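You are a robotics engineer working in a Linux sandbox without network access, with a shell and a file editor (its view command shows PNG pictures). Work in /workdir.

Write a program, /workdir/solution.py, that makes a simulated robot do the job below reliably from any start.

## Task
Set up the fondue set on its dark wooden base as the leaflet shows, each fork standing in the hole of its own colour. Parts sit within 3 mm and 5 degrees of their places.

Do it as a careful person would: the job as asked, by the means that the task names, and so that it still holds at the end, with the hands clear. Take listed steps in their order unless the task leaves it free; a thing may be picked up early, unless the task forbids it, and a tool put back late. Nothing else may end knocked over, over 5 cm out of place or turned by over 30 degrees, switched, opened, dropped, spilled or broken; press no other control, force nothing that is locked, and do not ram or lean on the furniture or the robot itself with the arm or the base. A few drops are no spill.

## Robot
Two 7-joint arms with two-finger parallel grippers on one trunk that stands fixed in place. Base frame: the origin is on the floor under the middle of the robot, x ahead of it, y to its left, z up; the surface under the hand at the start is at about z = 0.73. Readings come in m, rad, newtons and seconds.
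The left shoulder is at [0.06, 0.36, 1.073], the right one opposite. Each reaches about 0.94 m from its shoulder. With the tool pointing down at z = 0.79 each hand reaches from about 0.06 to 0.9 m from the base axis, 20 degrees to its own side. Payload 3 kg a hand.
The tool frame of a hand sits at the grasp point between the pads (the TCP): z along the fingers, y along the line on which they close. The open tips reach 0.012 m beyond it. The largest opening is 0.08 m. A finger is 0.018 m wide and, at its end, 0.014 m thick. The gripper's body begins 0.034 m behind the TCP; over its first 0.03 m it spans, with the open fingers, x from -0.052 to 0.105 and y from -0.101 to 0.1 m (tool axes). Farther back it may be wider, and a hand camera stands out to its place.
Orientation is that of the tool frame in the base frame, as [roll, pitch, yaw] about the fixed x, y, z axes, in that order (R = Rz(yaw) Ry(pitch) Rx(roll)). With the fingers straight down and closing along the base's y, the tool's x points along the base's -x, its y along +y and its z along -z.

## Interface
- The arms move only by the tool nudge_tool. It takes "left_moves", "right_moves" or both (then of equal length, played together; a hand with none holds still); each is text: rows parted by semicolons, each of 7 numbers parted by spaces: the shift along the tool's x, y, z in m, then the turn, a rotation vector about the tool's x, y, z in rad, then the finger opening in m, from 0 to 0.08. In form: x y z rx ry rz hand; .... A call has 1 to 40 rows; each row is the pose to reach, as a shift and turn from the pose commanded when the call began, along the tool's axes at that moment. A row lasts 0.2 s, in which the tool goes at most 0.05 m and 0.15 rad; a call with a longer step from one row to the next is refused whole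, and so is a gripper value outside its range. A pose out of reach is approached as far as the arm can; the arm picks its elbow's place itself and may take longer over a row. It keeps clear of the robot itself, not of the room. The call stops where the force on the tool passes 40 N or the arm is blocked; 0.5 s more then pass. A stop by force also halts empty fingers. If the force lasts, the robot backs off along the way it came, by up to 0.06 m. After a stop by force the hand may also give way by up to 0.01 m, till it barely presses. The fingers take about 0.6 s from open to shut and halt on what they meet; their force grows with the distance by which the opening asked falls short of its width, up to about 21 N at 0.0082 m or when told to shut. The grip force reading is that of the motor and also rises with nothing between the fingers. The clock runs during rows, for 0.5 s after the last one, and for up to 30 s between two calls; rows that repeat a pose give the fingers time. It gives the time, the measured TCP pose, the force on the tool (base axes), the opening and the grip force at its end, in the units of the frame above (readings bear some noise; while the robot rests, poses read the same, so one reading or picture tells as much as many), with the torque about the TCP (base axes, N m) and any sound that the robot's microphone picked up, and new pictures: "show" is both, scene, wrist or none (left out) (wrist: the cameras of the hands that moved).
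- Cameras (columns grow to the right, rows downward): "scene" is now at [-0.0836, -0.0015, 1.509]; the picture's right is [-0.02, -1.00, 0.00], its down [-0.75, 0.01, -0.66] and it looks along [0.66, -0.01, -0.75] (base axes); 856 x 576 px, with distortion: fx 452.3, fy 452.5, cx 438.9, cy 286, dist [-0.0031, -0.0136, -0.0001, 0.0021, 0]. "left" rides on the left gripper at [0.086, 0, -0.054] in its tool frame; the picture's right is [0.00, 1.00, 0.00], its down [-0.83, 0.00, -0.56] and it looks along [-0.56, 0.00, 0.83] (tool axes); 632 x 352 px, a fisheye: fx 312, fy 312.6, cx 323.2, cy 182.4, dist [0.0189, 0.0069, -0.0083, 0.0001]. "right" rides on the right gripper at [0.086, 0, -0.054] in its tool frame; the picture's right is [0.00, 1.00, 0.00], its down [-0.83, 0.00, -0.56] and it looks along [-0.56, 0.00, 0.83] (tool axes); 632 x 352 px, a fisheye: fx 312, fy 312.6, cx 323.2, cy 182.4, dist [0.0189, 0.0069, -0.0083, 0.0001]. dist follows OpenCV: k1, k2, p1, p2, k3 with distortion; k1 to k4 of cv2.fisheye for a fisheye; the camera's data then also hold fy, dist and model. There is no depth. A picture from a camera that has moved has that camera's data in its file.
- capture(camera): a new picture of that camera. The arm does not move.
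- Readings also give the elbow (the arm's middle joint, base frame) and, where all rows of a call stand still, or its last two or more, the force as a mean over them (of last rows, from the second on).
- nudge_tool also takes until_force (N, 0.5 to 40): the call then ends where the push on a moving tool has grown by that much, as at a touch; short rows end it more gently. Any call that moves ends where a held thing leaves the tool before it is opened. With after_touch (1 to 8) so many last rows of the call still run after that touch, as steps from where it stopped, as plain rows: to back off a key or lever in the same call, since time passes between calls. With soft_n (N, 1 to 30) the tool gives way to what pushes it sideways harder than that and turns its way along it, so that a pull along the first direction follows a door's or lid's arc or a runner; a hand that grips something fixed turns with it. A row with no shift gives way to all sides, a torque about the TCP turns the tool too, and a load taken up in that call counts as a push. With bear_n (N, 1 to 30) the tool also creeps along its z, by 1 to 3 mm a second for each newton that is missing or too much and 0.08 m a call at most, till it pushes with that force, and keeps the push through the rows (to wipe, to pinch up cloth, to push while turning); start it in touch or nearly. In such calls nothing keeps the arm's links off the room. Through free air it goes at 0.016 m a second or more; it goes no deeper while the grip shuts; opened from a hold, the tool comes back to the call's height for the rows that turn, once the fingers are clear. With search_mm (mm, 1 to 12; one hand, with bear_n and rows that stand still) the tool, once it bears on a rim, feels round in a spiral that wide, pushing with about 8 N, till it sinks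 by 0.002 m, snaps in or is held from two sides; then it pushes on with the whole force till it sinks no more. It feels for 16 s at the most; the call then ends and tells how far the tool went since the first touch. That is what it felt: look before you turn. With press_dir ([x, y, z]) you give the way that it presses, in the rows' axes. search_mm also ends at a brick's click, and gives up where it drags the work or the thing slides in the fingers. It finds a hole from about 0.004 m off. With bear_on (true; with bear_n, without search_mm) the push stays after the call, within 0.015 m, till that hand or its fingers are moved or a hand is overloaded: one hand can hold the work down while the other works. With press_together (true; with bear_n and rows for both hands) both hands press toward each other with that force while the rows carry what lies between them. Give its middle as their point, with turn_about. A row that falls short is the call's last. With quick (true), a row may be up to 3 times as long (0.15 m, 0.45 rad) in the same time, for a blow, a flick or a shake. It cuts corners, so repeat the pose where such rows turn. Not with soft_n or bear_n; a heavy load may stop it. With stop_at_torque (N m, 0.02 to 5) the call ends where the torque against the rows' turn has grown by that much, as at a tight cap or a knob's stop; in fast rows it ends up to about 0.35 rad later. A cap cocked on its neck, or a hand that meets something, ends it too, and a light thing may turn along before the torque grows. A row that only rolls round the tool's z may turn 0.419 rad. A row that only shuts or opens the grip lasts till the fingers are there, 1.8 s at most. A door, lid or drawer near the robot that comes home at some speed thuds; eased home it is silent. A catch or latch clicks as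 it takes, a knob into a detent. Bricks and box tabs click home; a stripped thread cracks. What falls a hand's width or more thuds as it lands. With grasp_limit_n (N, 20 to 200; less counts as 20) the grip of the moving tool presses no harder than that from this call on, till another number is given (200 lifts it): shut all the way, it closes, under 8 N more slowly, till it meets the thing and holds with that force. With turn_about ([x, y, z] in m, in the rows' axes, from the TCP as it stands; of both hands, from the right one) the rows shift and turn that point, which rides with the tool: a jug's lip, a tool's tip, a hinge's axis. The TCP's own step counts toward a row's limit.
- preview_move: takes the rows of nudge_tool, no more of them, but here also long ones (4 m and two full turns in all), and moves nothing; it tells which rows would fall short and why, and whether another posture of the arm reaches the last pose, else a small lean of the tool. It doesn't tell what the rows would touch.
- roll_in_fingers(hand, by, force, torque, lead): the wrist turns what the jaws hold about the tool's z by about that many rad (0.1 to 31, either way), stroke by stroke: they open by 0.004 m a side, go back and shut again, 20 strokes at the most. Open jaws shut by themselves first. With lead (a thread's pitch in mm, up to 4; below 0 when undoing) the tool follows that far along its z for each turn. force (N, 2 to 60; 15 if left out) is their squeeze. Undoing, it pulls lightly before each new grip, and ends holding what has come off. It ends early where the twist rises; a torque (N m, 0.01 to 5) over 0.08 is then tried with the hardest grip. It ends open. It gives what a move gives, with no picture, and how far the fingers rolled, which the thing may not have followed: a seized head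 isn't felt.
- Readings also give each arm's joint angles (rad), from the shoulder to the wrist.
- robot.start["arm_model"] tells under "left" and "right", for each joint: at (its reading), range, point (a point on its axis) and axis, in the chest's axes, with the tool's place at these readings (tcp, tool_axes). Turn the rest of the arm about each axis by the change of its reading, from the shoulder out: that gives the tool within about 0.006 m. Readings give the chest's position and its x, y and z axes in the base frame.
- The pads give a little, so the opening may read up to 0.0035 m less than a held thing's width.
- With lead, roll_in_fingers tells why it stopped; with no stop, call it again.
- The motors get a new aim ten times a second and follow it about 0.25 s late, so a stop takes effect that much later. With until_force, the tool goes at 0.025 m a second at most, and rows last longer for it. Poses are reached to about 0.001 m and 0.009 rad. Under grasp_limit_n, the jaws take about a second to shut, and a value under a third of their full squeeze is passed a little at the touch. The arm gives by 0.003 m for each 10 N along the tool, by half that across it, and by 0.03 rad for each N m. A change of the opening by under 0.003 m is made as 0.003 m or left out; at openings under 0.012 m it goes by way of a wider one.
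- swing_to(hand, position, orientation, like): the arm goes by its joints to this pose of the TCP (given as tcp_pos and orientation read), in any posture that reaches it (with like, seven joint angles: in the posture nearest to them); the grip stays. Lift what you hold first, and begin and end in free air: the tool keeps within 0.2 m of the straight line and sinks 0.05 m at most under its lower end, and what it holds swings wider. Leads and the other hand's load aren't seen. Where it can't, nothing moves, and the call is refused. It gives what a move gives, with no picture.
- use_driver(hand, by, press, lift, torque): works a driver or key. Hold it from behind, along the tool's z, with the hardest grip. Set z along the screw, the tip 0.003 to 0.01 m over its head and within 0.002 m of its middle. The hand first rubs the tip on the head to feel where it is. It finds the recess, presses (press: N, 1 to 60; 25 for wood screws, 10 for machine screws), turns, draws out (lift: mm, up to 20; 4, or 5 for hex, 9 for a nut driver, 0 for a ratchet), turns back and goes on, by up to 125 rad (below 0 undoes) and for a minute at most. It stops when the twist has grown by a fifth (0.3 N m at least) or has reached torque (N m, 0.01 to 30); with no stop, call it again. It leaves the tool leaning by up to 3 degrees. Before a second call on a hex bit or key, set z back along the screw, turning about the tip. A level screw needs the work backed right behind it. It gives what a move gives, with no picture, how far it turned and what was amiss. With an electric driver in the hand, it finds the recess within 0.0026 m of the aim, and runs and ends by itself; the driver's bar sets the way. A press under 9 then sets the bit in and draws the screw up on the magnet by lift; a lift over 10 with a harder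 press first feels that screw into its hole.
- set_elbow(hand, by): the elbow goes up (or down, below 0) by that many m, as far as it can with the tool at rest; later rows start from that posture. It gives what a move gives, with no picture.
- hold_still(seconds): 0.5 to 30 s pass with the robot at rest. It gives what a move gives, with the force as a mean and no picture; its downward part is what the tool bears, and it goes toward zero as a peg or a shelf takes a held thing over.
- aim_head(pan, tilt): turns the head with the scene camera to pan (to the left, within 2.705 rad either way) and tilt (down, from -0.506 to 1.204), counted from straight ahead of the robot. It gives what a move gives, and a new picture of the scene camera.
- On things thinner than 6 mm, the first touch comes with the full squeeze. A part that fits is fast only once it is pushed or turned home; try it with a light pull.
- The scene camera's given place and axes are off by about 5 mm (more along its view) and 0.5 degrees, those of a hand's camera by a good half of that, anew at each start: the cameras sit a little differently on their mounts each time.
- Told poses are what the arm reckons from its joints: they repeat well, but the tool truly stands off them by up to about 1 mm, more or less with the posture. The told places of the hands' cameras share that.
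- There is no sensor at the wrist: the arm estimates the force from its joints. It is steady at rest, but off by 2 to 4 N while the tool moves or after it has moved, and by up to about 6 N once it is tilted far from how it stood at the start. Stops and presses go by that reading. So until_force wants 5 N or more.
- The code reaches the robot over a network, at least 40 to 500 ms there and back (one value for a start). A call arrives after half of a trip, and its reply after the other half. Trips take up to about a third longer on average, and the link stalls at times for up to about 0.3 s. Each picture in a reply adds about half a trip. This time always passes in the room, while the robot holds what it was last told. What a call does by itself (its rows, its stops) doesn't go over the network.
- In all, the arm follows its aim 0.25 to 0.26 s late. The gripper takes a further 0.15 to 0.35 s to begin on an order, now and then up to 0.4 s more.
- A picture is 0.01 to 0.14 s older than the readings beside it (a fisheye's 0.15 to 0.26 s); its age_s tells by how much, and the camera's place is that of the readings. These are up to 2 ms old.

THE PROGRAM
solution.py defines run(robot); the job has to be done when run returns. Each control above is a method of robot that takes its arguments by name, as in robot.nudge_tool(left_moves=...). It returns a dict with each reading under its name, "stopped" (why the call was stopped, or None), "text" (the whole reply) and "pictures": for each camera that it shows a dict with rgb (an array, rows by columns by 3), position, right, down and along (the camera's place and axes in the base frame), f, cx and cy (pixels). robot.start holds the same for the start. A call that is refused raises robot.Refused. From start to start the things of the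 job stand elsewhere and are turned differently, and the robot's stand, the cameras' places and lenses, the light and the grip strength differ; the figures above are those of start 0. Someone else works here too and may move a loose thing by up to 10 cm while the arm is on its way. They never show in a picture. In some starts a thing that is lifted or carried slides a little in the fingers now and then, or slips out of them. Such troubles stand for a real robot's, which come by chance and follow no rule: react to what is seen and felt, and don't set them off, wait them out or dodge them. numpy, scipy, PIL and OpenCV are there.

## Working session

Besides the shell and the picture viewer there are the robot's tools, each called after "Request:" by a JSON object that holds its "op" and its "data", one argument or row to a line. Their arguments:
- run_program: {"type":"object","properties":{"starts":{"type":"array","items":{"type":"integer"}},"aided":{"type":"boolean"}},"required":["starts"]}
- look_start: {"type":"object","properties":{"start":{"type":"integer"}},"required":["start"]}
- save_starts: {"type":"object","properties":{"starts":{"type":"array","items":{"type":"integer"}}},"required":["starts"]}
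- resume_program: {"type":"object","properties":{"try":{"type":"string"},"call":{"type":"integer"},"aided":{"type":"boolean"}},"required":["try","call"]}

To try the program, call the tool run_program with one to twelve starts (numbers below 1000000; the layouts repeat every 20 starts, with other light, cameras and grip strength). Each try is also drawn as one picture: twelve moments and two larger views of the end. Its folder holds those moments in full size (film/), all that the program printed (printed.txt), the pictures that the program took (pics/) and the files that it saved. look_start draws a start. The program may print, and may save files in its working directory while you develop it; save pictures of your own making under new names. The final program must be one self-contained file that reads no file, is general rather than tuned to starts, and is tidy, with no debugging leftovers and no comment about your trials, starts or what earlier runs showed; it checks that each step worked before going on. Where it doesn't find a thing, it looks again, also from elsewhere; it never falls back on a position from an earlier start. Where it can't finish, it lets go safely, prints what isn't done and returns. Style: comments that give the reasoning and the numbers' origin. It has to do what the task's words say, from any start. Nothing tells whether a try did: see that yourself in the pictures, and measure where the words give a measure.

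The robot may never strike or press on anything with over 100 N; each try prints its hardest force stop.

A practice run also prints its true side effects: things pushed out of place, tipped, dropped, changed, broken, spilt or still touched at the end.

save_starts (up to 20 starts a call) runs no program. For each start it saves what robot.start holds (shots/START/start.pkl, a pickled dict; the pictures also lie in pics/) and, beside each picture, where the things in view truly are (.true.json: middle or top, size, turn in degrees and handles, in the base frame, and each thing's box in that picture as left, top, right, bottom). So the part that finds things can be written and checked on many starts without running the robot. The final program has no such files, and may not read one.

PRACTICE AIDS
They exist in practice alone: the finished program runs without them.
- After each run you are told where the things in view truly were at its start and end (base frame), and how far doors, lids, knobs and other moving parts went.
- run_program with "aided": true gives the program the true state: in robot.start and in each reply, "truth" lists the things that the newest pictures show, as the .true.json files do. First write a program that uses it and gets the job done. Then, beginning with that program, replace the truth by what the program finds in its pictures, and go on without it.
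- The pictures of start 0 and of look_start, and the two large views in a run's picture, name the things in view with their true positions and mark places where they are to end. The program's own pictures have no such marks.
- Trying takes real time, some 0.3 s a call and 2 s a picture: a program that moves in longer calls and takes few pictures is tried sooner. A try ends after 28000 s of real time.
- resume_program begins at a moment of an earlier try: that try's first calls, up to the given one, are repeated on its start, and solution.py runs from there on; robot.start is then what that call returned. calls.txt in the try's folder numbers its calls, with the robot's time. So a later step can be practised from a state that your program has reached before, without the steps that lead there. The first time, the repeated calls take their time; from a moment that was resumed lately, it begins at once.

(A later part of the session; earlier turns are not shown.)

View /tmp/a.png

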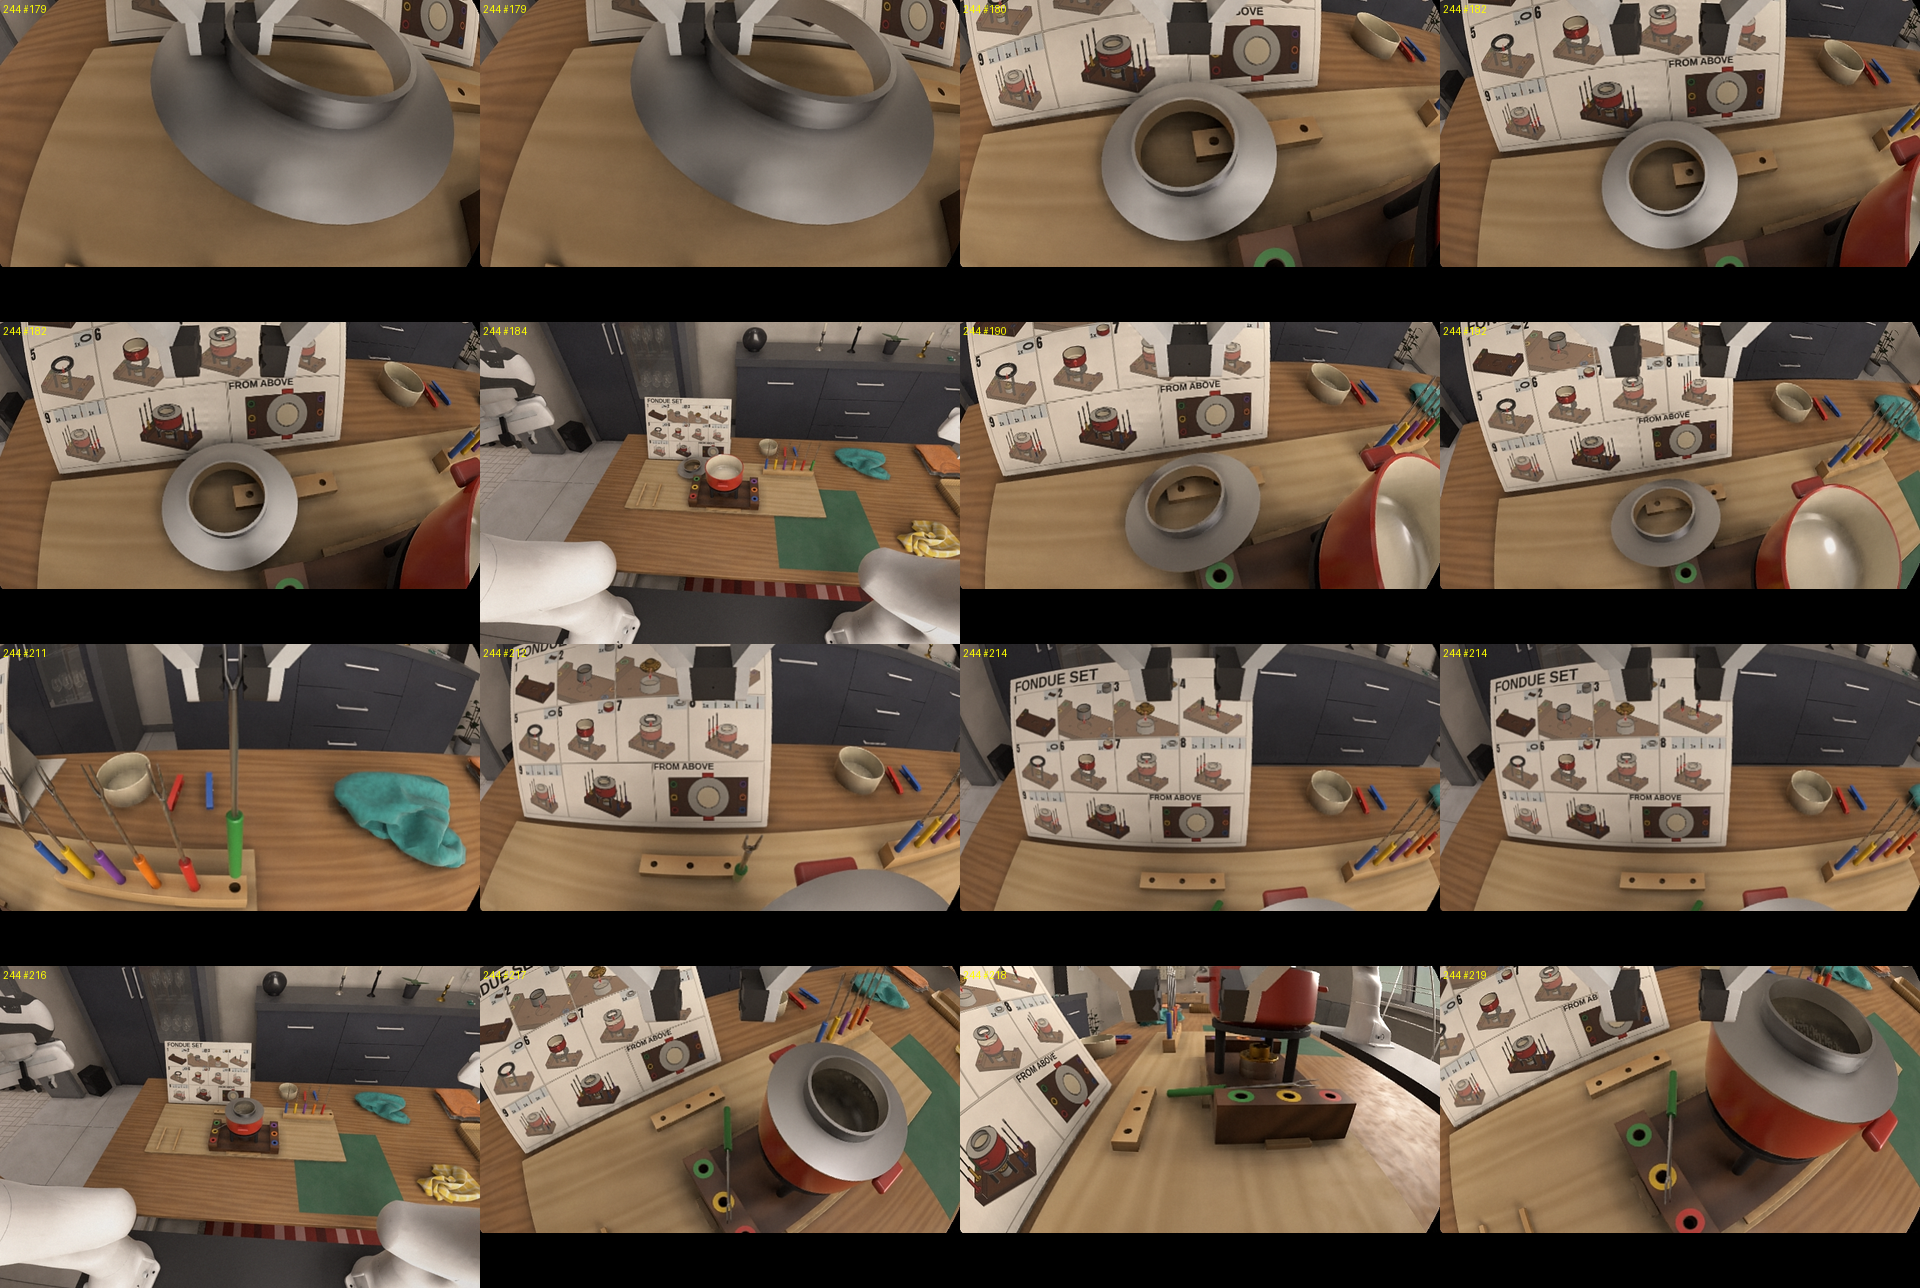

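```bash
cd /workdir; cat src/20_space.py
```

```text
# ---------------------------------------------------------------------------------------------
# The hands, and the room that they need
# ---------------------------------------------------------------------------------------------

def fingers(opening):
    """Pad, slanted shank and root of both fingers, in the tool frame."""
    half = opening / 2
    left = [((-0.009, half, -0.012), (0.009, half + 0.014, 0.012)),
            ((-0.010, half + 0.002, -0.021), (0.010, half + 0.021, -0.012)),
            ((-0.010, half + 0.008, -0.034), (0.010, half + 0.027, -0.021))]
    return Solid(boxes=left + [((a[0], -b[1], a[2]), (b[0], -a[1], b[2])) for a, b in left])


def pad_outline(opening):
    """Edges of the black pads and of their white shanks, as the hand camera sees them. The sizes
    were fitted to pictures of many cameras, whose mounts' errors average out."""
    front, top, tip, seam, back = 0.00875, -0.00595, 0.009, 0.0092, 0.0141
    pieces = []
    for mirror in ((1, 1, 1), (1, -1, 1)):
        for a, b, outward, contrast, count in (
                ((front, seam, top + 0.002), (front, seam, tip - 0.002), Y, DARK_INSIDE, 14),
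                ((0.007, seam - 0.001, top), (-0.007, seam - 0.001, top), Y, DARK_INSIDE, 10),
                ((front, 0.001, tip), (front, seam - 0.001, tip), Z, DARK_INSIDE, 8),
                ((front, seam + 0.001, tip), (front, back - 0.001, tip), Z, ANY, 3),
                ((front, 0.002, top), (front, seam - 0.001, top), -Z, ANY, 6),
                ((front, back, top + 0.004), (front, back, tip - 0.002), Y, ANY, 10)):
            a, b = (np.add(p, opening / 2 * Y) * mirror for p in (a, b))
            pieces.append(line(a, b, outward * mirror, contrast, count))
    return Edges.join(pieces)


# The hand in its tool frame, measured in side views: the body; then the box on its back, the
# camera, its strut, and the arm's last link.
PALM = ((-0.024, -0.103, -0.112), (0.024, 0.103, -0.034))
HAND = Solid([(0.046, 0.046, -0.20, -0.107)],
             [PALM, ((-0.053, -0.018, -0.082), (-0.025, 0.018, -0.040)),
              ((0.078, -0.017, -0.082), (0.112, 0.017, -0.046)),
              ((0.024, -0.007, -0.098), (0.078, 0.007, -0.070))])
HAND_SKIN = HAND.points(0.014)
# The hand camera's nominal place on the tool: it looks 34.2 degrees back toward the fingers.
CAMERA_MOUNT = Pose((0.086, 0, -0.054), rot(-0.5971 * Y) @ rot(np.pi / 2 * Z))

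# The clearance that is ample, (sideways, below). The wrist's is large because the arm picks its
# elbow's place itself, which moves the wrist by a few cm.
AMPLE_FINGERS, AMPLE_HAND, AMPLE_WRIST = (0.0075, 0.003), (0.02, 0.012), (0.04, 0.04)
AMPLE_UNDER_WAY = (0.015, 0.015)


class HeightMap:
    """How high the things on the table stand at each place. The hand always comes from above,
    so whatever is under a thing's top counts as solid. `clutter` is a second such map, of things
    whose heights are only guessed."""

    CELL = 0.0025
    ORIGIN = np.array([0.0, -1.0])
    SHAPE = (520, 800)

    def __init__(self, level, clutter=None):
        self.level, self.heights = level, np.full(self.SHAPE, level, np.float32)
        self.clutter = clutter or self
        self.grown = {}

    @classmethod
    def places(cls, z):
        xy = np.moveaxis(np.indices(cls.SHAPE), 0, -1) * cls.CELL + cls.ORIGIN
        return np.dstack([xy, np.full(cls.SHAPE, z)])

    @classmethod
    def cells(cls, points):
        return tuple(np.clip(((points[..., i] - float(cls.ORIGIN[i])) / cls.CELL + 0.5)
                             .astype(np.int32), 0, cls.SHAPE[i] - 1) for i in range(2))

    def add(self, points):
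        """Raises the map to these surface points, which lie closer together than its cells."""
        np.maximum.at(self.heights, self.cells(points), points[:, 2].astype(np.float32))
        self.grown = {}

    def within(self, margin):
        """The map of the greatest heights within `margin`."""
        radius = int(round(margin / self.CELL))
        if radius not in self.grown:
            disc = cv2.getStructuringElement(cv2.MORPH_ELLIPSE, (2 * radius + 1,) * 2)
            self.grown[radius] = cv2.dilate(self.heights, disc)
        return self.grown[radius]

    def gap(self, points, margin=0.0):
        """How far each set of points (..., n, 3) stands above everything within `margin`."""
        return np.min(points[..., 2] - self.within(margin)[self.cells(points)], -1)

    def room(self, points, ample):
        """Clearance of each set of points as a share of `ample`: 1 at most, and below 0 where
        they are inside something."""
        cells, (sideways, below) = self.cells(points), ample
        gaps = {share: np.min(points[..., 2] - self.within(share * sideways)[cells], -1)
                for share in (0.33, 0.67, 1.0)}
        return np.max([np.minimum(share, gap / below) for share, gap in gaps.items()], 0)


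# ---------------------------------------------------------------------------------------------
# The arms
# ---------------------------------------------------------------------------------------------

DOWN = np.diag([-1.0, 1.0, -1.0])
FULL_OPENING = 0.08
# Lengths from the arm model: TCP to the wrist's level, the wrist's sideways step, shoulder to
# elbow, elbow to wrist, and the angle by which the forearm's axis misses the elbow.
WRIST_BACK, WRIST_STEP, UPPER_ARM, FOREARM, FOREARM_SKEW = 0.207, 0.088, 0.3266, 0.3928, 0.2116
LONGEST_REACH = 0.708           # 11 mm short of the stretched arm
# Wrist and forearm, as the head camera shows them, are covered by balls of 52 mm radius. Their
# centres: (along the wrist's hinge toward the other arm, back along the forearm).
WRIST_BALLS = ((0, 0), (0.04, 0), (0.08, 0), (0.075, 0.06), (0.055, 0.12), (0.02, 0.18), (0, 0.24))
WRIST_DOME = 0.052 * np.concatenate([ring_points(np.sin(t), -np.cos(t), count)
                                     for t, count in ((0, 1), (0.5, 6), (1.0, 10), (1.5, 12))])


def tool_turn(yaw, lean=0.0):
    """Fingers down, camera behind them when seen along `yaw`; lean tips them away from it."""
    return rot(yaw * Z) @ rot(-lean * Y) @ DOWN


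class Posture:
    """Where wrist and forearm stand for tool poses (p, R), with the elbow up."""

    def __init__(self, arm, p, R):
        z = R[..., 2]
        hub = p - WRIST_BACK * z
        outward = unit((hub - arm.shoulder) * [1, 1, 0])
        forearm = unit(outward - 0.5 * Z)
        for _ in range(4):
            step = unit(forearm - np.sum(forearm * z, -1, keepdims=True) * z)
            wrist = hub - WRIST_STEP * step
            reach = np.linalg.norm(wrist - arm.shoulder, axis=-1, keepdims=True)
            ahead = (wrist - arm.shoulder) / reach
            up = unit(Z - ahead[..., 2:] * ahead)
            cosine = (FOREARM ** 2 + reach ** 2 - UPPER_ARM ** 2) / (2 * FOREARM * reach)
            slope = np.arccos(np.clip(cosine, -1, 1)) + FOREARM_SKEW
            forearm = np.cos(slope) * ahead - np.sin(slope) * up
        self.wrist, self.forearm, self.reach = wrist, forearm, reach[..., 0]
        slope -= FOREARM_SKEW
        self.elbow = wrist - FOREARM * (np.cos(slope) * ahead - np.sin(slope) * up)
        self.hinge = -arm.mirror * np.cross(z, step)
        bend = (np.arccos(np.clip(np.sum(forearm * z, -1), -1, 1))
                * np.sign(np.sum(step * outward, -1)))
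        # The last joint reads 0 with the camera toward the wrist; the two arms are mirrored.
        roll = arm.mirror * np.arctan2(np.sum(step * R[..., 1], -1), -np.sum(step * R[..., 0], -1))
        middle, half_range = np.mean(arm.roll_range), np.ptp(arm.roll_range) / 2
        self.roll = middle + wrap(roll - middle)
        # 1 is comfortable and 0 the limit: of the arm's length, of folding it (0.26 m), of the
        # wrist coming straight (its two rolls then line up), and of the last joint's range.
        self.ease = np.minimum.reduce([
            (LONGEST_REACH - self.reach) / 0.03, (self.reach - 0.26) / 0.04,
            (bend - 0.25) / 0.2, (half_range - 0.25 - np.abs(self.roll - middle)) / 0.2,
            np.ones_like(self.reach)])

    def skin(self):
        """Points on the underside of the wrist and of the forearm's last 0.24 m."""
        centres = [self.wrist + a * self.hinge - b * self.forearm for a, b in WRIST_BALLS]
        points = np.stack(centres, -2)[..., None, :] + WRIST_DOME
        return points.reshape(*self.reach.shape, len(centres) * len(WRIST_DOME), 3).astype(np.float32)


def straight(poses, stride):
    """Rows that lead from pose to pose in even steps of at most `stride` m, or 5 rad for each m
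    of it."""
    efforts = np.cumsum([0] + [max(np.linalg.norm(b.p - a.p), 1e-9,
                                   np.linalg.norm(rotvec(a.R.T @ b.R)) / 5) / stride
                               for a, b in zip(poses, poses[1:])])
    marks = np.interp(np.linspace(0, efforts[-1], int(efforts[-1]) + 2)[1:-1], efforts,
                      np.arange(len(poses)))
    return [poses[int(mark)].toward(poses[int(mark) + 1], mark % 1) for mark in marks] + [poses[-1]]


class Trouble(Exception):
    """Something did not go as planned; the text says what."""


class Arm:
    """One arm with its hand camera. Every move is reckoned from the measured pose, so that the
    small steady gap between that and the commanded one drops out."""

    def __init__(self, robot, side):
        self.robot, self.side = robot, side
        self.mirror = -1 if side == "left" else 1
        start = robot.start
        model = start["arm_model"][side]
        self.shoulder = np.add(start["chest position"], model["point"][0])
        self.roll_range = model["range"][6]
        self.take_readings(start)
        self.opening = FULL_OPENING
        self.mount_error, self.mount_support, self.cast = Pose(), 0.0, np.ones(3)

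    def take_readings(self, reply):
        self.reply = reply
        angles = reply[self.side + "_orientation"]
        self.pose = Pose(reply[self.side + "_tcp_pos"],
                         Rotation.from_euler("xyz", angles).as_matrix())
        self.width = reply[self.side + "_gripper_width"]

    def run(self, poses, show=False, **options):
        """Plays these poses as rows. Tells whether a touch that was asked for ended them."""
        origin = self.pose
        while poses:
            steps = [origin.inv() @ pose for pose in poses[:40]]
            turns = [rotvec(step.R) for step in steps]
            # A rotation vector flips at half a turn, so a call ends well before that.
            count = next((i for i, t in enumerate(turns) if np.linalg.norm(t) > 2.6), len(turns))
            rows = [" ".join(f"{v:.6f}" for v in (*step.p, *turn, self.opening))
                    for step, turn in zip(steps[:count], turns)]
            if show and count == len(poses):
                options["show"] = "wrist"
            try:
                reply = self.robot.nudge_tool(**{self.side + "_moves": ";".join(rows)}, **options)
            except self.robot.Refused as refusal:
                raise Trouble(f"a move was refused: {refusal}") from refusal
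            self.take_readings(reply)
            stopped = reply["stopped"] or ""
            if "as much as was asked" in stopped or "it sank" in stopped:
                return True
            if stopped or "out of reach" in reply["text"]:
                raise Trouble(stopped or f"the {self.side} arm fell short")
            origin, poses = poses[count - 1], poses[count:]
        return False

    def glide(self, goal, stride=0.015, show=False, **options):
        """A straight move at `stride` m a row. The arm follows 0.25 s late and a picture is as
        much older again, so two rows that stand still come before one."""
        return self.run(straight([self.pose, goal], stride) + [goal] * (2 * show), show, **options)

    def follow(self, route):
        """Plays a route and gives the view from its end."""
        self.run(route + route[-1:] * 2, show=True)
        return self.view()

    def set_opening(self, opening):
        if opening != self.opening:
            self.opening = opening
            self.run([self.pose] * 3)

    def raise_elbow(self):
        """The elbow can sink over many moves. From 2 cm on, that takes the wrist further from its
        reckoned place than the clearance allows for."""
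        lack = Posture(self, self.pose.p, self.pose.R).elbow[2] - self.reply[self.side + "_elbow"][2]
        if lack > 0.02:
            with suppress(self.robot.Refused):
                self.take_readings(self.robot.set_elbow(hand=self.side, by=float(lack)))

    @property
    def twisted(self):
        """Passing over the shoulder can leave its two rolls half a turn from where they belong,
        and so against their limits."""
        return abs(self.reply[self.side + "_joint angles"][2]) > np.pi / 2

    def straighten(self, like):
        """Takes up the posture nearest to these joint angles, if the elbow has strayed."""
        reckoned = Posture(self, self.pose.p, self.pose.R).elbow
        if self.twisted or np.linalg.norm(reckoned - self.reply[self.side + "_elbow"]) > 0.05:
            with suppress(self.robot.Refused):
                self.take_readings(self.robot.swing_to(
                    hand=self.side, position=list(self.reply[self.side + "_tcp_pos"]),
                    orientation=list(self.reply[self.side + "_orientation"]), like=like))

    def is_near(self, goal):
        off = self.pose.inv() @ goal
        return np.linalg.norm(off.p) < 0.02 and np.linalg.norm(rotvec(off.R)) < 0.2

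    def holds(self, part):
        return self.opening == 0 and part.widths[0] < self.width < part.widths[1]

    def view(self):
        """The hand camera's picture, from the last reply if it came with one."""
        picture = self.reply.get("pictures", {}).get(self.side)
        if picture is None:
            picture = self.robot.capture(camera=self.side)["pictures"][self.side]
        view = View(picture, self.cast)
        self.pose = view.pose @ CAMERA_MOUNT.inv()
        view.pose, view.arm = view.pose @ self.mount_error, self
        view.screens = [(self.pose, fingers(self.width)), (self.pose, Solid(boxes=[PALM]))]
        return view

    def calibrate(self):
        """Finds how the camera sits on its mount from where it sees the wide open fingers, whose
        place is known; the try in which most of their outline agreed is kept. Their white shanks
        tell its colour cast."""
        view, pads = self.view(), pad_outline(self.width)
        view.pose, view.screens = CAMERA_MOUNT, []
        shanks = [(0.01, side * (self.width / 2 + y), z) for side in (1, -1)
                  for y, z in np.linspace((0.011, -0.016), (0.019, -0.027), 6)]
        self.cast = self.cast * view.balance(shanks, np.ones(3))
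        # The mount is off by some 3 mm and 0.25 degrees, and more along the line of sight.
        guess = Guess(Pose(), [0.003, 0.003, 0.004, 0.004, 0.004, 0.004], CAMERA_MOUNT)
        fit = search([view], lambda eye: pads, guess)
        if fit.support > self.mount_support:
            self.mount_error = CAMERA_MOUNT.inv() @ fit.pose.inv() @ CAMERA_MOUNT
            self.mount_support = fit.support

    def score(self, heights, p, R, *openings):
        """How well the arm can stand at many tool poses: the least of its ease and of the
        clearances of fingers (at these openings), hand and wrist, each 1 where ample."""
        score = Posture(self, p, R).ease
        for skin, ample in (*((fingers(opening).points(0.007), AMPLE_FINGERS) for opening in openings),
                            (HAND_SKIN, AMPLE_HAND), (None, AMPLE_WRIST)):
            ok = score > 0
            points = Posture(self, p[ok], R[ok]).skin() if skin is None else carried(skin, p[ok], R[ok])
            score[ok] = np.minimum(score[ok], heights.room(points, ample))
        return score
```

```bash
cd /workdir; cat src/40_table.py; ls dev
```

```text
# ---------------------------------------------------------------------------------------------
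# Finding things, and what is known of the table
# ---------------------------------------------------------------------------------------------

TABLE_LEVEL = 0.73              # as given; the base's fit then tells it more finely
# How far things may stand from where they are expected, as (three shifts, three turns).
BASE_FROM_AFAR = (0.008, 0.008, 0.008, 0.004, 0.004, 0.015)
BASE_FROM_NEAR = (0.002, 0.002, 0.0015, 0.004, 0.004, 0.006)
BESIDE_BOARD = (0.025, 0.015, 0.004, 0.01, 0.01, 0.03)
IN_SOCKET = (0.003, 0.003, 0.001, 0.02, 0.02, 0.03)
ON_END = (0.008, 0.008, 0.001, 0.01, 0.01, 0)
LYING = (0.005, 0.002, 0.008, 0.03, 0.1, 0)     # x across the rod and level, z along it
LOCATED = (0.002, 0.002, 0.002, 0.01, 0.01, 0)
# What one picture leaves open of a rod's pose, with z along the line of sight and x across the rod.
ONE_SIDED = (0.0015, 0.003, 0.015, 0.2, 0.02, 0.02)
HELD_UP = (0.003, 0.003, 0.003, 0.025, 0.025, 0)
# A lost part may be anywhere this near to where it was last known, and stand on a block.
DOUBT = Solid([(0.0, 0.07, BLOCK_TOP, BLOCK_TOP)]).points(FINE)


def slopes(view, places):
    """The picture redrawn on a grid of places, as if all that it shows lay in their plane: for
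    each colour, the slope of its logarithm, as a complex number."""
    pixels = view.project(places)
    shade = np.log(view.read(pixels) + 25)
    return (cv2.Sobel(shade, -1, 0, 1) + 1j * cv2.Sobel(shade, -1, 1, 0)) * view.frames(pixels)[..., None]


def peaks(scores, count):
    """The cells of the highest peaks that stand at least 2 cm apart."""
    cells = np.argwhere((scores >= cv2.dilate(scores, np.ones((17, 17)))) & (scores > 0))
    return [tuple(cell) for cell in cells[np.argsort(-scores[tuple(cells.T)])[:count]]]


def cell_place(cell, z):
    return np.append(HeightMap.ORIGIN + np.multiply(cell, HeightMap.CELL), z)


def roundness(view, circles, places, axis=Z):
    """For each of a grid of places, how well the picture's edges run round it on these circles
    (radius, height along `axis`)."""
    votes = 0
    for radius, z in circles:
        slope = slopes(view, places + z * axis)
        # Squaring a slope doubles its angle, so it counts the same whichever side is lighter.
        edges = np.sum(slope ** 2, -1) / (np.sum(np.abs(slope) ** 2, -1) + 0.5)
        offsets = grid(*[(radius + 0.008, HeightMap.CELL)] * 2) @ [1, 1j]
        band = np.exp(-0.5 * ((np.abs(offsets) - radius) / 0.002) ** 2)
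        ring = band / band.sum() * np.exp(2j * np.angle(offsets))
        votes += (cv2.filter2D(edges.real.astype(np.float32), -1, ring.real)
                  + cv2.filter2D(edges.imag.astype(np.float32), -1, ring.imag))
    return votes


def bars(view, rod, level, where):
    """The places and directions of the clearest bars of a rod's colour and size at this level,
    among the cells `where`."""
    radius, bottom, top = rod.barrel
    pixels = view.project(HeightMap.places(level))
    likeness = rod.likeness(view.read(pixels)).astype(np.float32)
    offsets = grid(*[((top - bottom) / 2, HeightMap.CELL)] * 2) @ [1, 1j]
    angles, scores = np.radians(np.arange(0, 180, 7.5)), []
    for angle in angles:
        local = offsets * np.exp(-1j * angle)
        strips = [np.exp(-0.5 * ((local.imag - side * (radius + 0.007)) / 0.002) ** 2)
                  * (np.abs(local.real) < 0.4 * (top - bottom)) for side in (0, 1, -1)]
        middle, left, right = (cv2.filter2D(likeness, -1, strip / strip.sum()) for strip in strips)
        scores.append(middle - np.maximum(left, right))
    scores = np.array(scores) * view.frames(pixels) * where
    return [(cell_place(cell, level), heading(angles[np.argmax(scores[:, cell[0], cell[1]])]))
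            for cell in peaks(scores.max(0) - scores.max() / 4, 12)]


def resting(floor, rod, place, way, eye):
    """The poses, lowest first, in which a rod rests on the floor and looks, from `eye`, as if its
    barrel were at `place` and it pointed along `way`; straight up stands for a rod on end. One
    picture tells a thin thing's distance and pitch poorly, so each pitch is slid along the line of
    sight as far as it can go. It rests where the end that stops it changes."""
    radius, bottom, top = rod.barrel
    spine = np.arange(0, rod.height, 0.004)
    radii = np.where((spine >= bottom) & (spine < top), radius, 0.002)
    sight, centre = unit(place - eye), rod.surface.mean(0)
    slides = place + np.arange(-0.25, 0.1, 0.0005)[:, None, None] * sight
    slides = slides[np.logical_and.accumulate(floor.gap(slides) > 0)]
    across = unit(np.cross(way, sight))
    level = unit(np.cross(across, Z) * (np.cross(across, Z) @ way))
    axes = [Z] if way is Z else [rot(np.radians(pitch) * across) @ level for pitch in np.arange(-75, 76, 2.5)]
    poses, ends = [], []
    for axis in axes:
        underside = np.outer(spine - rod.barrel_middle[2], axis) - np.outer(radii, Z) * np.hypot(*axis[:2])
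        R = upright((0, 0, 0), np.arctan2(axis[1], axis[0]) + np.pi / 2).R @ rot(np.arccos(axis[2]) * X)
        for middle in slides[floor.gap(underside + slides) > 0][-1:]:
            poses.append(Pose(middle[0] - R @ rod.barrel_middle, R))
            gaps = floor.gap((underside + middle + 0.0005 * sight)[:, None])
            ends.append(spine[np.argmin(gaps)] > centre[2])
    heights = np.array([pose(centre)[2] for pose in poses])
    picks = {i + int(heights[i + 1] < heights[i]) for i in np.flatnonzero(np.diff(ends))}
    return [poses[i] for rank, i in enumerate(np.argsort(heights)) if i in picks or rank == 0][:3]


def fit_rod(view, rod, pose, sigma):
    """Fits a rod that is in no socket, and so may be turned about its barrel's middle."""
    return search([view], rod.outline, Guess(pose, sigma, pose @ Pose(rod.barrel_middle)))


def one_sided(rod, pose, eye):
    """The guess at a rod's pose that is left by one picture, taken from `eye`."""
    sight = unit(pose(rod.barrel_middle) - eye)
    across = unit(np.cross(pose.axis, sight))
    return Guess(pose, ONE_SIDED,
                 Pose(pose(rod.barrel_middle), np.column_stack([across, np.cross(sight, across), sight])))


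def triangulate(views, rod, pose):
    """The first view tells the plane through its camera in which a rod lies. Of all shifts and
    turns in that plane, this is the one at which every view shows the barrel's colour best."""
    guess = one_sided(rod, pose, views[0].pose.p)
    x = grid((0, 1), (0.015, 0.003), (0.1, 0.004), (1.2, 0.04), (0, 1), (0, 1)).reshape(-1, 6)
    spine = guess.relative(np.linspace(*rod.barrel[1:], 12)[:, None] * Z)
    points = guess.frame(carried(spine, x[:, :3], Rotation.from_rotvec(x[:, 3:]).as_matrix()))
    scores = sum(rod.likeness(view.read(view.project(points))).mean(-1) for view in views)
    return guess.at(x[np.argmax(scores)])


def base_guesses(view):
    """Poses at which six round marks lie like the base's paint rings."""
    level = TABLE_LEVEL + BOARD_THICKNESS
    marks = roundness(view, [(PAINT_RADIUS, BLOCK_TOP), (FORK_HOLE_RADIUS, BLOCK_TOP)],
                      HeightMap.places(level))
    marks = cv2.dilate(marks, np.ones((3, 3)))
    yaws, scores = np.radians(np.arange(0, 180, 2)), []
    for yaw in yaws:
        steps = np.round(FORK_HOLES @ rot(yaw * Z).T / HeightMap.CELL).astype(int)[:, :2]
        scores.append(sum(np.roll(marks, -step, (0, 1)) for step in steps))
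    scores = np.array(scores)
    return [upright(cell_place(cell, level), yaws[np.argmax(scores[:, cell[0], cell[1]])] + end)
            for cell in peaks(scores.max(0), 3) for end in (0, np.pi)]


def find_base(view):
    """The best fit of base and board anywhere in a picture from afar."""
    return max((search([view], base_outline, Guess(pose, [0.006, 0.006, 0.006, 0, 0, 0.02]))
                for pose in base_guesses(view)), key=lambda fit: fit.support)


def find_leaflet(view, base):
    """The leaflet stands along the side of the board that bears the racks, facing it."""
    side = BOARD[1][1] + LEAFLET_DEPTH + 0.01
    guesses = [Guess(base @ upright((x, side, -BOARD_THICKNESS), np.pi), BESIDE_BOARD)
               for x in np.linspace(-0.35, 0.35, 15)]
    return max((search([view], leaflet_outline, guess) for guess in guesses),
               key=lambda fit: fit.merit * fit.in_view).pose


def fit_round(view, part, pose, shift, tilt):
    """Fits a round part that stands near `pose`. Its turn is sought all round if the picture
    holds the whole of it; else, where one stray edge could pass for its marks, only nearby."""
    def guess(pose, sigma):
        # The top is what shows best, so a tilt is counted about that.
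        return Guess(pose, sigma, pose @ Pose(part.height * Z))

    def evidence(pose):
        found, in_sight = part.marks_found(view, pose)
        return found - 0.5 * in_sight           # up to half of them lie on some edge by chance

    fit = search([view], lambda eye: part.unhidden(part.edges(eye), eye),
                 guess(pose, [shift, shift, 0.004, tilt, tilt, 0]))
    if part.period:
        whole = view.frames(view.project(fit.pose(part.skin))).mean() > 0.9
        span = part.period / 2 if whole else 0.1
        # Steps of 1 mm at its rim, which is two or three pixels in a close view.
        turned = max((spun(fit.pose, turn) for turn in np.arange(-span, span, 0.001 / part.radius)),
                     key=evidence)
        fit = search([view], part.outline, guess(turned, [0.002, 0.002, 0.002, 0.03, 0.03, 0.04]))
    return fit


class Table:
    """The base's pose, and all else relative to it, so that a better look at the base sets the
    rest right as well."""

    def __init__(self, base, leaflet):
        self.base, self.leaflet = base, base.inv() @ leaflet
        self.parts = []
        self.clutter = np.zeros((0, 3))

    def of(self, kind):
        return [part for part in self.parts if isinstance(part, kind)]

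    def standing(self, *but):
        return [part for part in self.parts if part.pose is not None and part not in but]

    def screens(self, but=None):
        """What may hide things from a camera, without the part or the FIXTURES looked at."""
        return ([(self.base, FIXTURES)] * (but is not FIXTURES) + [(self.base @ self.leaflet, LEAFLET)]
                + [(self.base @ part.pose, part) for part in self.standing(but)])

    def heights(self, *but):
        level = self.base.p[2] - BOARD_THICKNESS
        heights = HeightMap(level, HeightMap(level))
        heights.add(self.base(np.concatenate(
            [FIXTURE_SURFACE, self.leaflet(LEAFLET_SURFACE)]
            + [part.pose(part.surface) for part in self.standing(*but)])))
        heights.clutter.add(self.base(np.concatenate(
            [self.clutter] + [DOUBT + pose.p + part.height * Z
                              for part in self.standing(*but) for pose in part.haunts])))
        return heights

    def beyond_board(self, level):
        """How far each cell of the height map is outside the board."""
        local = self.base.inv()(HeightMap.places(level))[..., :2]
        return np.max(np.maximum(BOARD[0][:2] - local, local - BOARD[1][:2]), -1)

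    def note_clutter(self, view):
        """Clear edges round the board that no known thing explains are taken as the rims of
        other things, up to 45 mm high. The wood's grain stays under the threshold."""
        level = self.base.p[2] - BOARD_THICKNESS
        floor = HeightMap.places(level)
        outside = self.beyond_board(level)
        bare = (outside > 0) & (outside < 0.25)
        bare[bare] = view.behind(self.screens()).sees(floor[bare])
        bare = cv2.erode(bare.astype(np.uint8), np.ones((9, 9))) > 0
        rims = floor[bare & (np.sum(np.abs(slopes(view, floor)) ** 2, -1) > 0.5)]
        sight = view.pose.p - rims
        self.clutter = self.base.inv()(np.concatenate(
            [rims + z * sight / sight[:, 2:] for z in (0.015, 0.03, 0.045)]))

    def is_free(self, part, pose):
        """Whether the middle of a part at this pose would be outside all that is known."""
        middle = pose(part.middle)
        bodies = [(Pose(), (*BLOCKS[1][1][:2], DECK)),
                  (self.leaflet, (LEAFLET_HALF, LEAFLET_DEPTH, LEAFLET_HEIGHT))]
        bodies += [(other.pose @ Pose(other.middle), other.middle + 0.7 * other.radius * (X + Y))
                   for other in self.standing(part) if not other.lost]
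        return not any(np.all(np.abs(body.inv()(middle)) < half) for body, half in bodies)

    def vacant(self, part):
        """The poses in which a rod could stand in a socket that no other part takes up."""
        return [Pose(socket) for socket in part.sockets
                if all(np.linalg.norm(other.pose.p - socket) > 0.01 for other in self.standing(part))]

    def open_places(self, rod):
        """The few poses in which a rod would lie flat on the board with the most room round it."""
        heights, spine = self.heights(rod), np.linspace(0, rod.height, 20)[:, None] * Z
        poses = [self.base @ upright(spot + (0, 0.06, rod.barrel[0]), quarter * np.pi / 2)
                 @ Pose(R=rot(np.pi / 2 * X)) @ Pose(-rod.middle)
                 for spot in grid((0.3, 0.025), (0.05, 0.05), (0, 1)).reshape(-1, 3) for quarter in range(4)]
        poses = [pose for pose in poses if heights.gap(pose(spine), 0.03) > 0]
        return sorted(poses, key=lambda pose: -sum(heights.gap(pose(spine), margin)
                                                   for margin in (0.06, 0.1, 0.14)))[:6]

    def way_out(self, arm, rod):
        """The least shift along the ground that draws a rod, just gripped, from under other parts
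        and has room for the hand; none if there is no such shift."""
        heights, roofs, pose = self.heights(), HeightMap(0), arm.pose @ rod.in_hand
        for part in self.of((Ring, Pot, Collar)):
            roofs.add(self.base(part.pose(part.surface)))
        ways = []
        for end in (1, -1):
            shifts = np.outer(np.arange(0, 0.16, 0.005), end * unit(pose.axis * (1, 1, 0))) + 0.003 * Z
            room = arm.score(heights, arm.pose.p + shifts, np.tile(arm.pose.R, (len(shifts), 1, 1)), arm.width)
            out = roofs.gap(pose(rod.skin) + shifts[:, None], 0.005) > -0.005
            ways += list(shifts[np.logical_and.accumulate(room > 0) & out])
        return min(ways, key=np.linalg.norm, default=0 * Z)

    def measure_rod(self, view, rod, pose):
        # A rod that is in a socket is nearer to its middle than an earlier look can tell.
        socket = rod.socket_at(pose)
        if socket:
            return search([view], rod.outline, Guess(self.base @ socket, IN_SOCKET))
        pose, on_end = self.base @ pose, pose.tilt < UPSET
        if rod.located and not rod.lost:
            return fit_rod(view, rod, pose, LOCATED)
        rests = resting(self.heights(*self.of(Rod)), rod, pose(rod.barrel_middle),
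                        Z if on_end else pose.axis, view.pose.p)
        rested = max(rests, key=lambda rest: rest.axis @ pose.axis, default=pose)
        return fit_rod(view, rod, rested, ON_END if on_end else LYING)

    def locate(self, rod, first, second):
        """Fits a fallen rod to the view in which it was last measured and to one more at once;
        tells whether both bear the fit out."""
        views, pose = [view.behind(self.screens(rod)) for view in (first, second)], self.base @ rod.pose
        fit = max((search(views, rod.outline, one_sided(rod, start, first.pose.p))
                   for start in (pose, triangulate(views, rod, pose))), key=lambda fit: fit.merit)
        self.note(rod, fit)
        rod.located = rod.shows(views[0], fit) and all(
            rate(view, rod.outline, fit.pose).support > 0.45 for view in views)
        rod.lost = not rod.located
        return rod.located

    def measure(self, view, part, pose):
        """The fit of a part near a pose in the base's frame, or None if it isn't seen there."""
        view = view.behind(self.screens(part))
        if isinstance(part, Rod):
            fit = self.measure_rod(view, part, pose)
            # Many things look like a fork's handle, so a lost one must show its steel too.
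            needed = 0.4 * (part.lost and not part.socket_at(self.base.inv() @ fit.pose))
        else:
            fit = fit_round(view, part, self.base @ pose, 0.005, 0.1)
            # The head camera's word on the turn is only a first guess; a hand's must be sure.
            needed = 0.6 if view.arm else 0.0
        if part.period and needed:
            found, in_sight = part.marks_found(view, fit.pose)
            if found < needed * max(in_sight, 16):
                return None
        return fit if part.shows(view, fit) else None

    def note(self, part, fit):
        """Takes a part's pose from a fit, or counts it as lost if there is none."""
        part.located &= not part.lost
        part.lost = fit is None
        if fit:
            part.pose = self.base.inv() @ fit.pose
            part.fallen = isinstance(part, Rod) and not part.socket_at(part.pose)
        part.askew |= part.fallen
        return not part.lost

    def within_sight(self, view, level):
        """The cells at which things are sought: round the board and, for a hand camera, up to 0.5 m
        from it, where a fork's handle is 6 pixels wide."""
        distance = np.linalg.norm(HeightMap.places(level) - view.pose.p, axis=-1)
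        return (self.beyond_board(level) < 0.35) & (distance < (0.5 if view.arm else np.inf))

    def round_guesses(self, view, part):
        """Poses in which a part stands on the board or the table and has round edges in the picture."""
        level = self.base.p[2] + part.stands_at
        scores = roundness(view, part.circles, HeightMap.places(level)) * self.within_sight(view, level)
        return [upright(cell_place(cell, level)) for cell in peaks(scores, 8)]

    def dropped_guesses(self, view, part):
        """The same within 0.1 m of where a part was dropped. There it may have landed on anything,
        and at a tilt, so planes of all heights and slopes are tried."""
        floor, drop, guesses = self.heights(part), self.base(part.dropped_at.p), []
        window = grid(*[(0.1 + part.radius, HeightMap.CELL)] * 2, (0, 1))[:, :, 0]
        top = floor.heights[floor.cells(drop + window)].max()
        for tilt in np.radians(np.arange(0, 49, 12)):
            levels = np.arange(floor.level, top + 0.008, 0.015) + part.radius * np.sin(tilt) / 2
            for turn in np.linspace(0, 2 * np.pi, int(30 * np.sin(tilt)) + 1, endpoint=False):
                R = rot(tilt * heading(turn))
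                for level in levels:
                    places = Pose((*drop[:2], level), R)(window)
                    scores = roundness(view, part.circles, places, R[:, 2])
                    guesses += [(scores[cell], Pose(places[cell], R)) for cell in peaks(scores, 2)]
        resting = [(score, pose) for score, pose in guesses if abs(floor.gap(pose(part.skin))) < 0.015]
        return [pose for _, pose in sorted(resting, key=lambda guess: -guess[0])[:10]]

    def rod_guesses(self, view, rod):
        """Poses in which a fallen rod, lying or on end, would look like a bar in the picture."""
        level, eye = self.base.p[2] + rod.barrel[0], view.pose.p
        floor, guesses = self.heights(*self.of(Rod)), []
        for place, way in bars(view, rod, level, self.within_sight(view, level)):
            # A leg's ends are alike. A rod that stands on end points away from under the camera.
            on_end = abs(unit(np.cross(way, eye - place))[2]) < 0.15
            for way in [way, -way][:1 + bool(rod.period)] + [Z] * int(on_end):
                guesses += resting(floor, rod, place, way, eye)
        view = view.behind(self.screens(rod))
        return [pose for pose in guesses if view.sees(pose(rod.patch_points)).any()]

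    def find(self, view, part, decoys=()):
        """Searches the whole picture for a part, except at the places of things that have already
        passed for it; notes its pose and tells if it is there."""
        if part.pose and not part.fallen:
            part.missed_at = [part.pose]
        guesses = (self.rod_guesses if isinstance(part, Rod) else self.round_guesses)(view, part)
        if part.circles and part.dropped_at:
            guesses += self.dropped_guesses(view, part)
        poses = [self.base.inv() @ guess for guess in guesses] + self.vacant(part)
        fits = [self.measure(view, part, pose) for pose in [part.pose, *poses]
                if pose and self.is_free(part, pose)]
        twins = [(twin, (self.base @ twin.pose).inv()) for twin in self.standing(part)
                 if type(twin) is type(part) and not twin.lost]

        def is_new(fit):
            # What lies in line with another part of its kind is that part, seen at a wrong depth.
            beyond = 2 * fit.pose(part.patch_points.mean(0)) - view.pose.p
            return (self.is_free(part, self.base.inv() @ fit.pose)
                    and not any(twin.hides(local([beyond]), local(view.pose.p)) for twin, local in twins)
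                    and all(np.linalg.norm(fit.pose(part.middle) - decoy) > 0.03 for decoy in decoys))

        fits = [fit for fit in fits if fit and is_new(fit)]
        best = max(fits, key=lambda fit: fit.support * np.sqrt(fit.in_view), default=None)
        return self.note(part, best)
aided1.py
brief.sh
build.sh
cam.py
ed.py
final.py
geo_base.py
geo_fingers.py
geo_parts.py
geo_view.py
harness.py
joints.py
lib.py
lib0.py
logmont.py
mont.py
opts.py
pics.py
potdata.py
shapefit.py
show.sh
st.py
t_dead.py
t_find.py
t_findfork.py
t_flat.py
t_fork.py
t_fork2.py
t_hand.py
t_held.py
t_leaf.py
t_lying.py
t_outl.py
t_parts.py
t_plan.py
t_pot.py
t_round.py
t_route.py
t_survey.py
t_topple.py
t_two.py
t_wb.py
t_wrist.py
v.py
```

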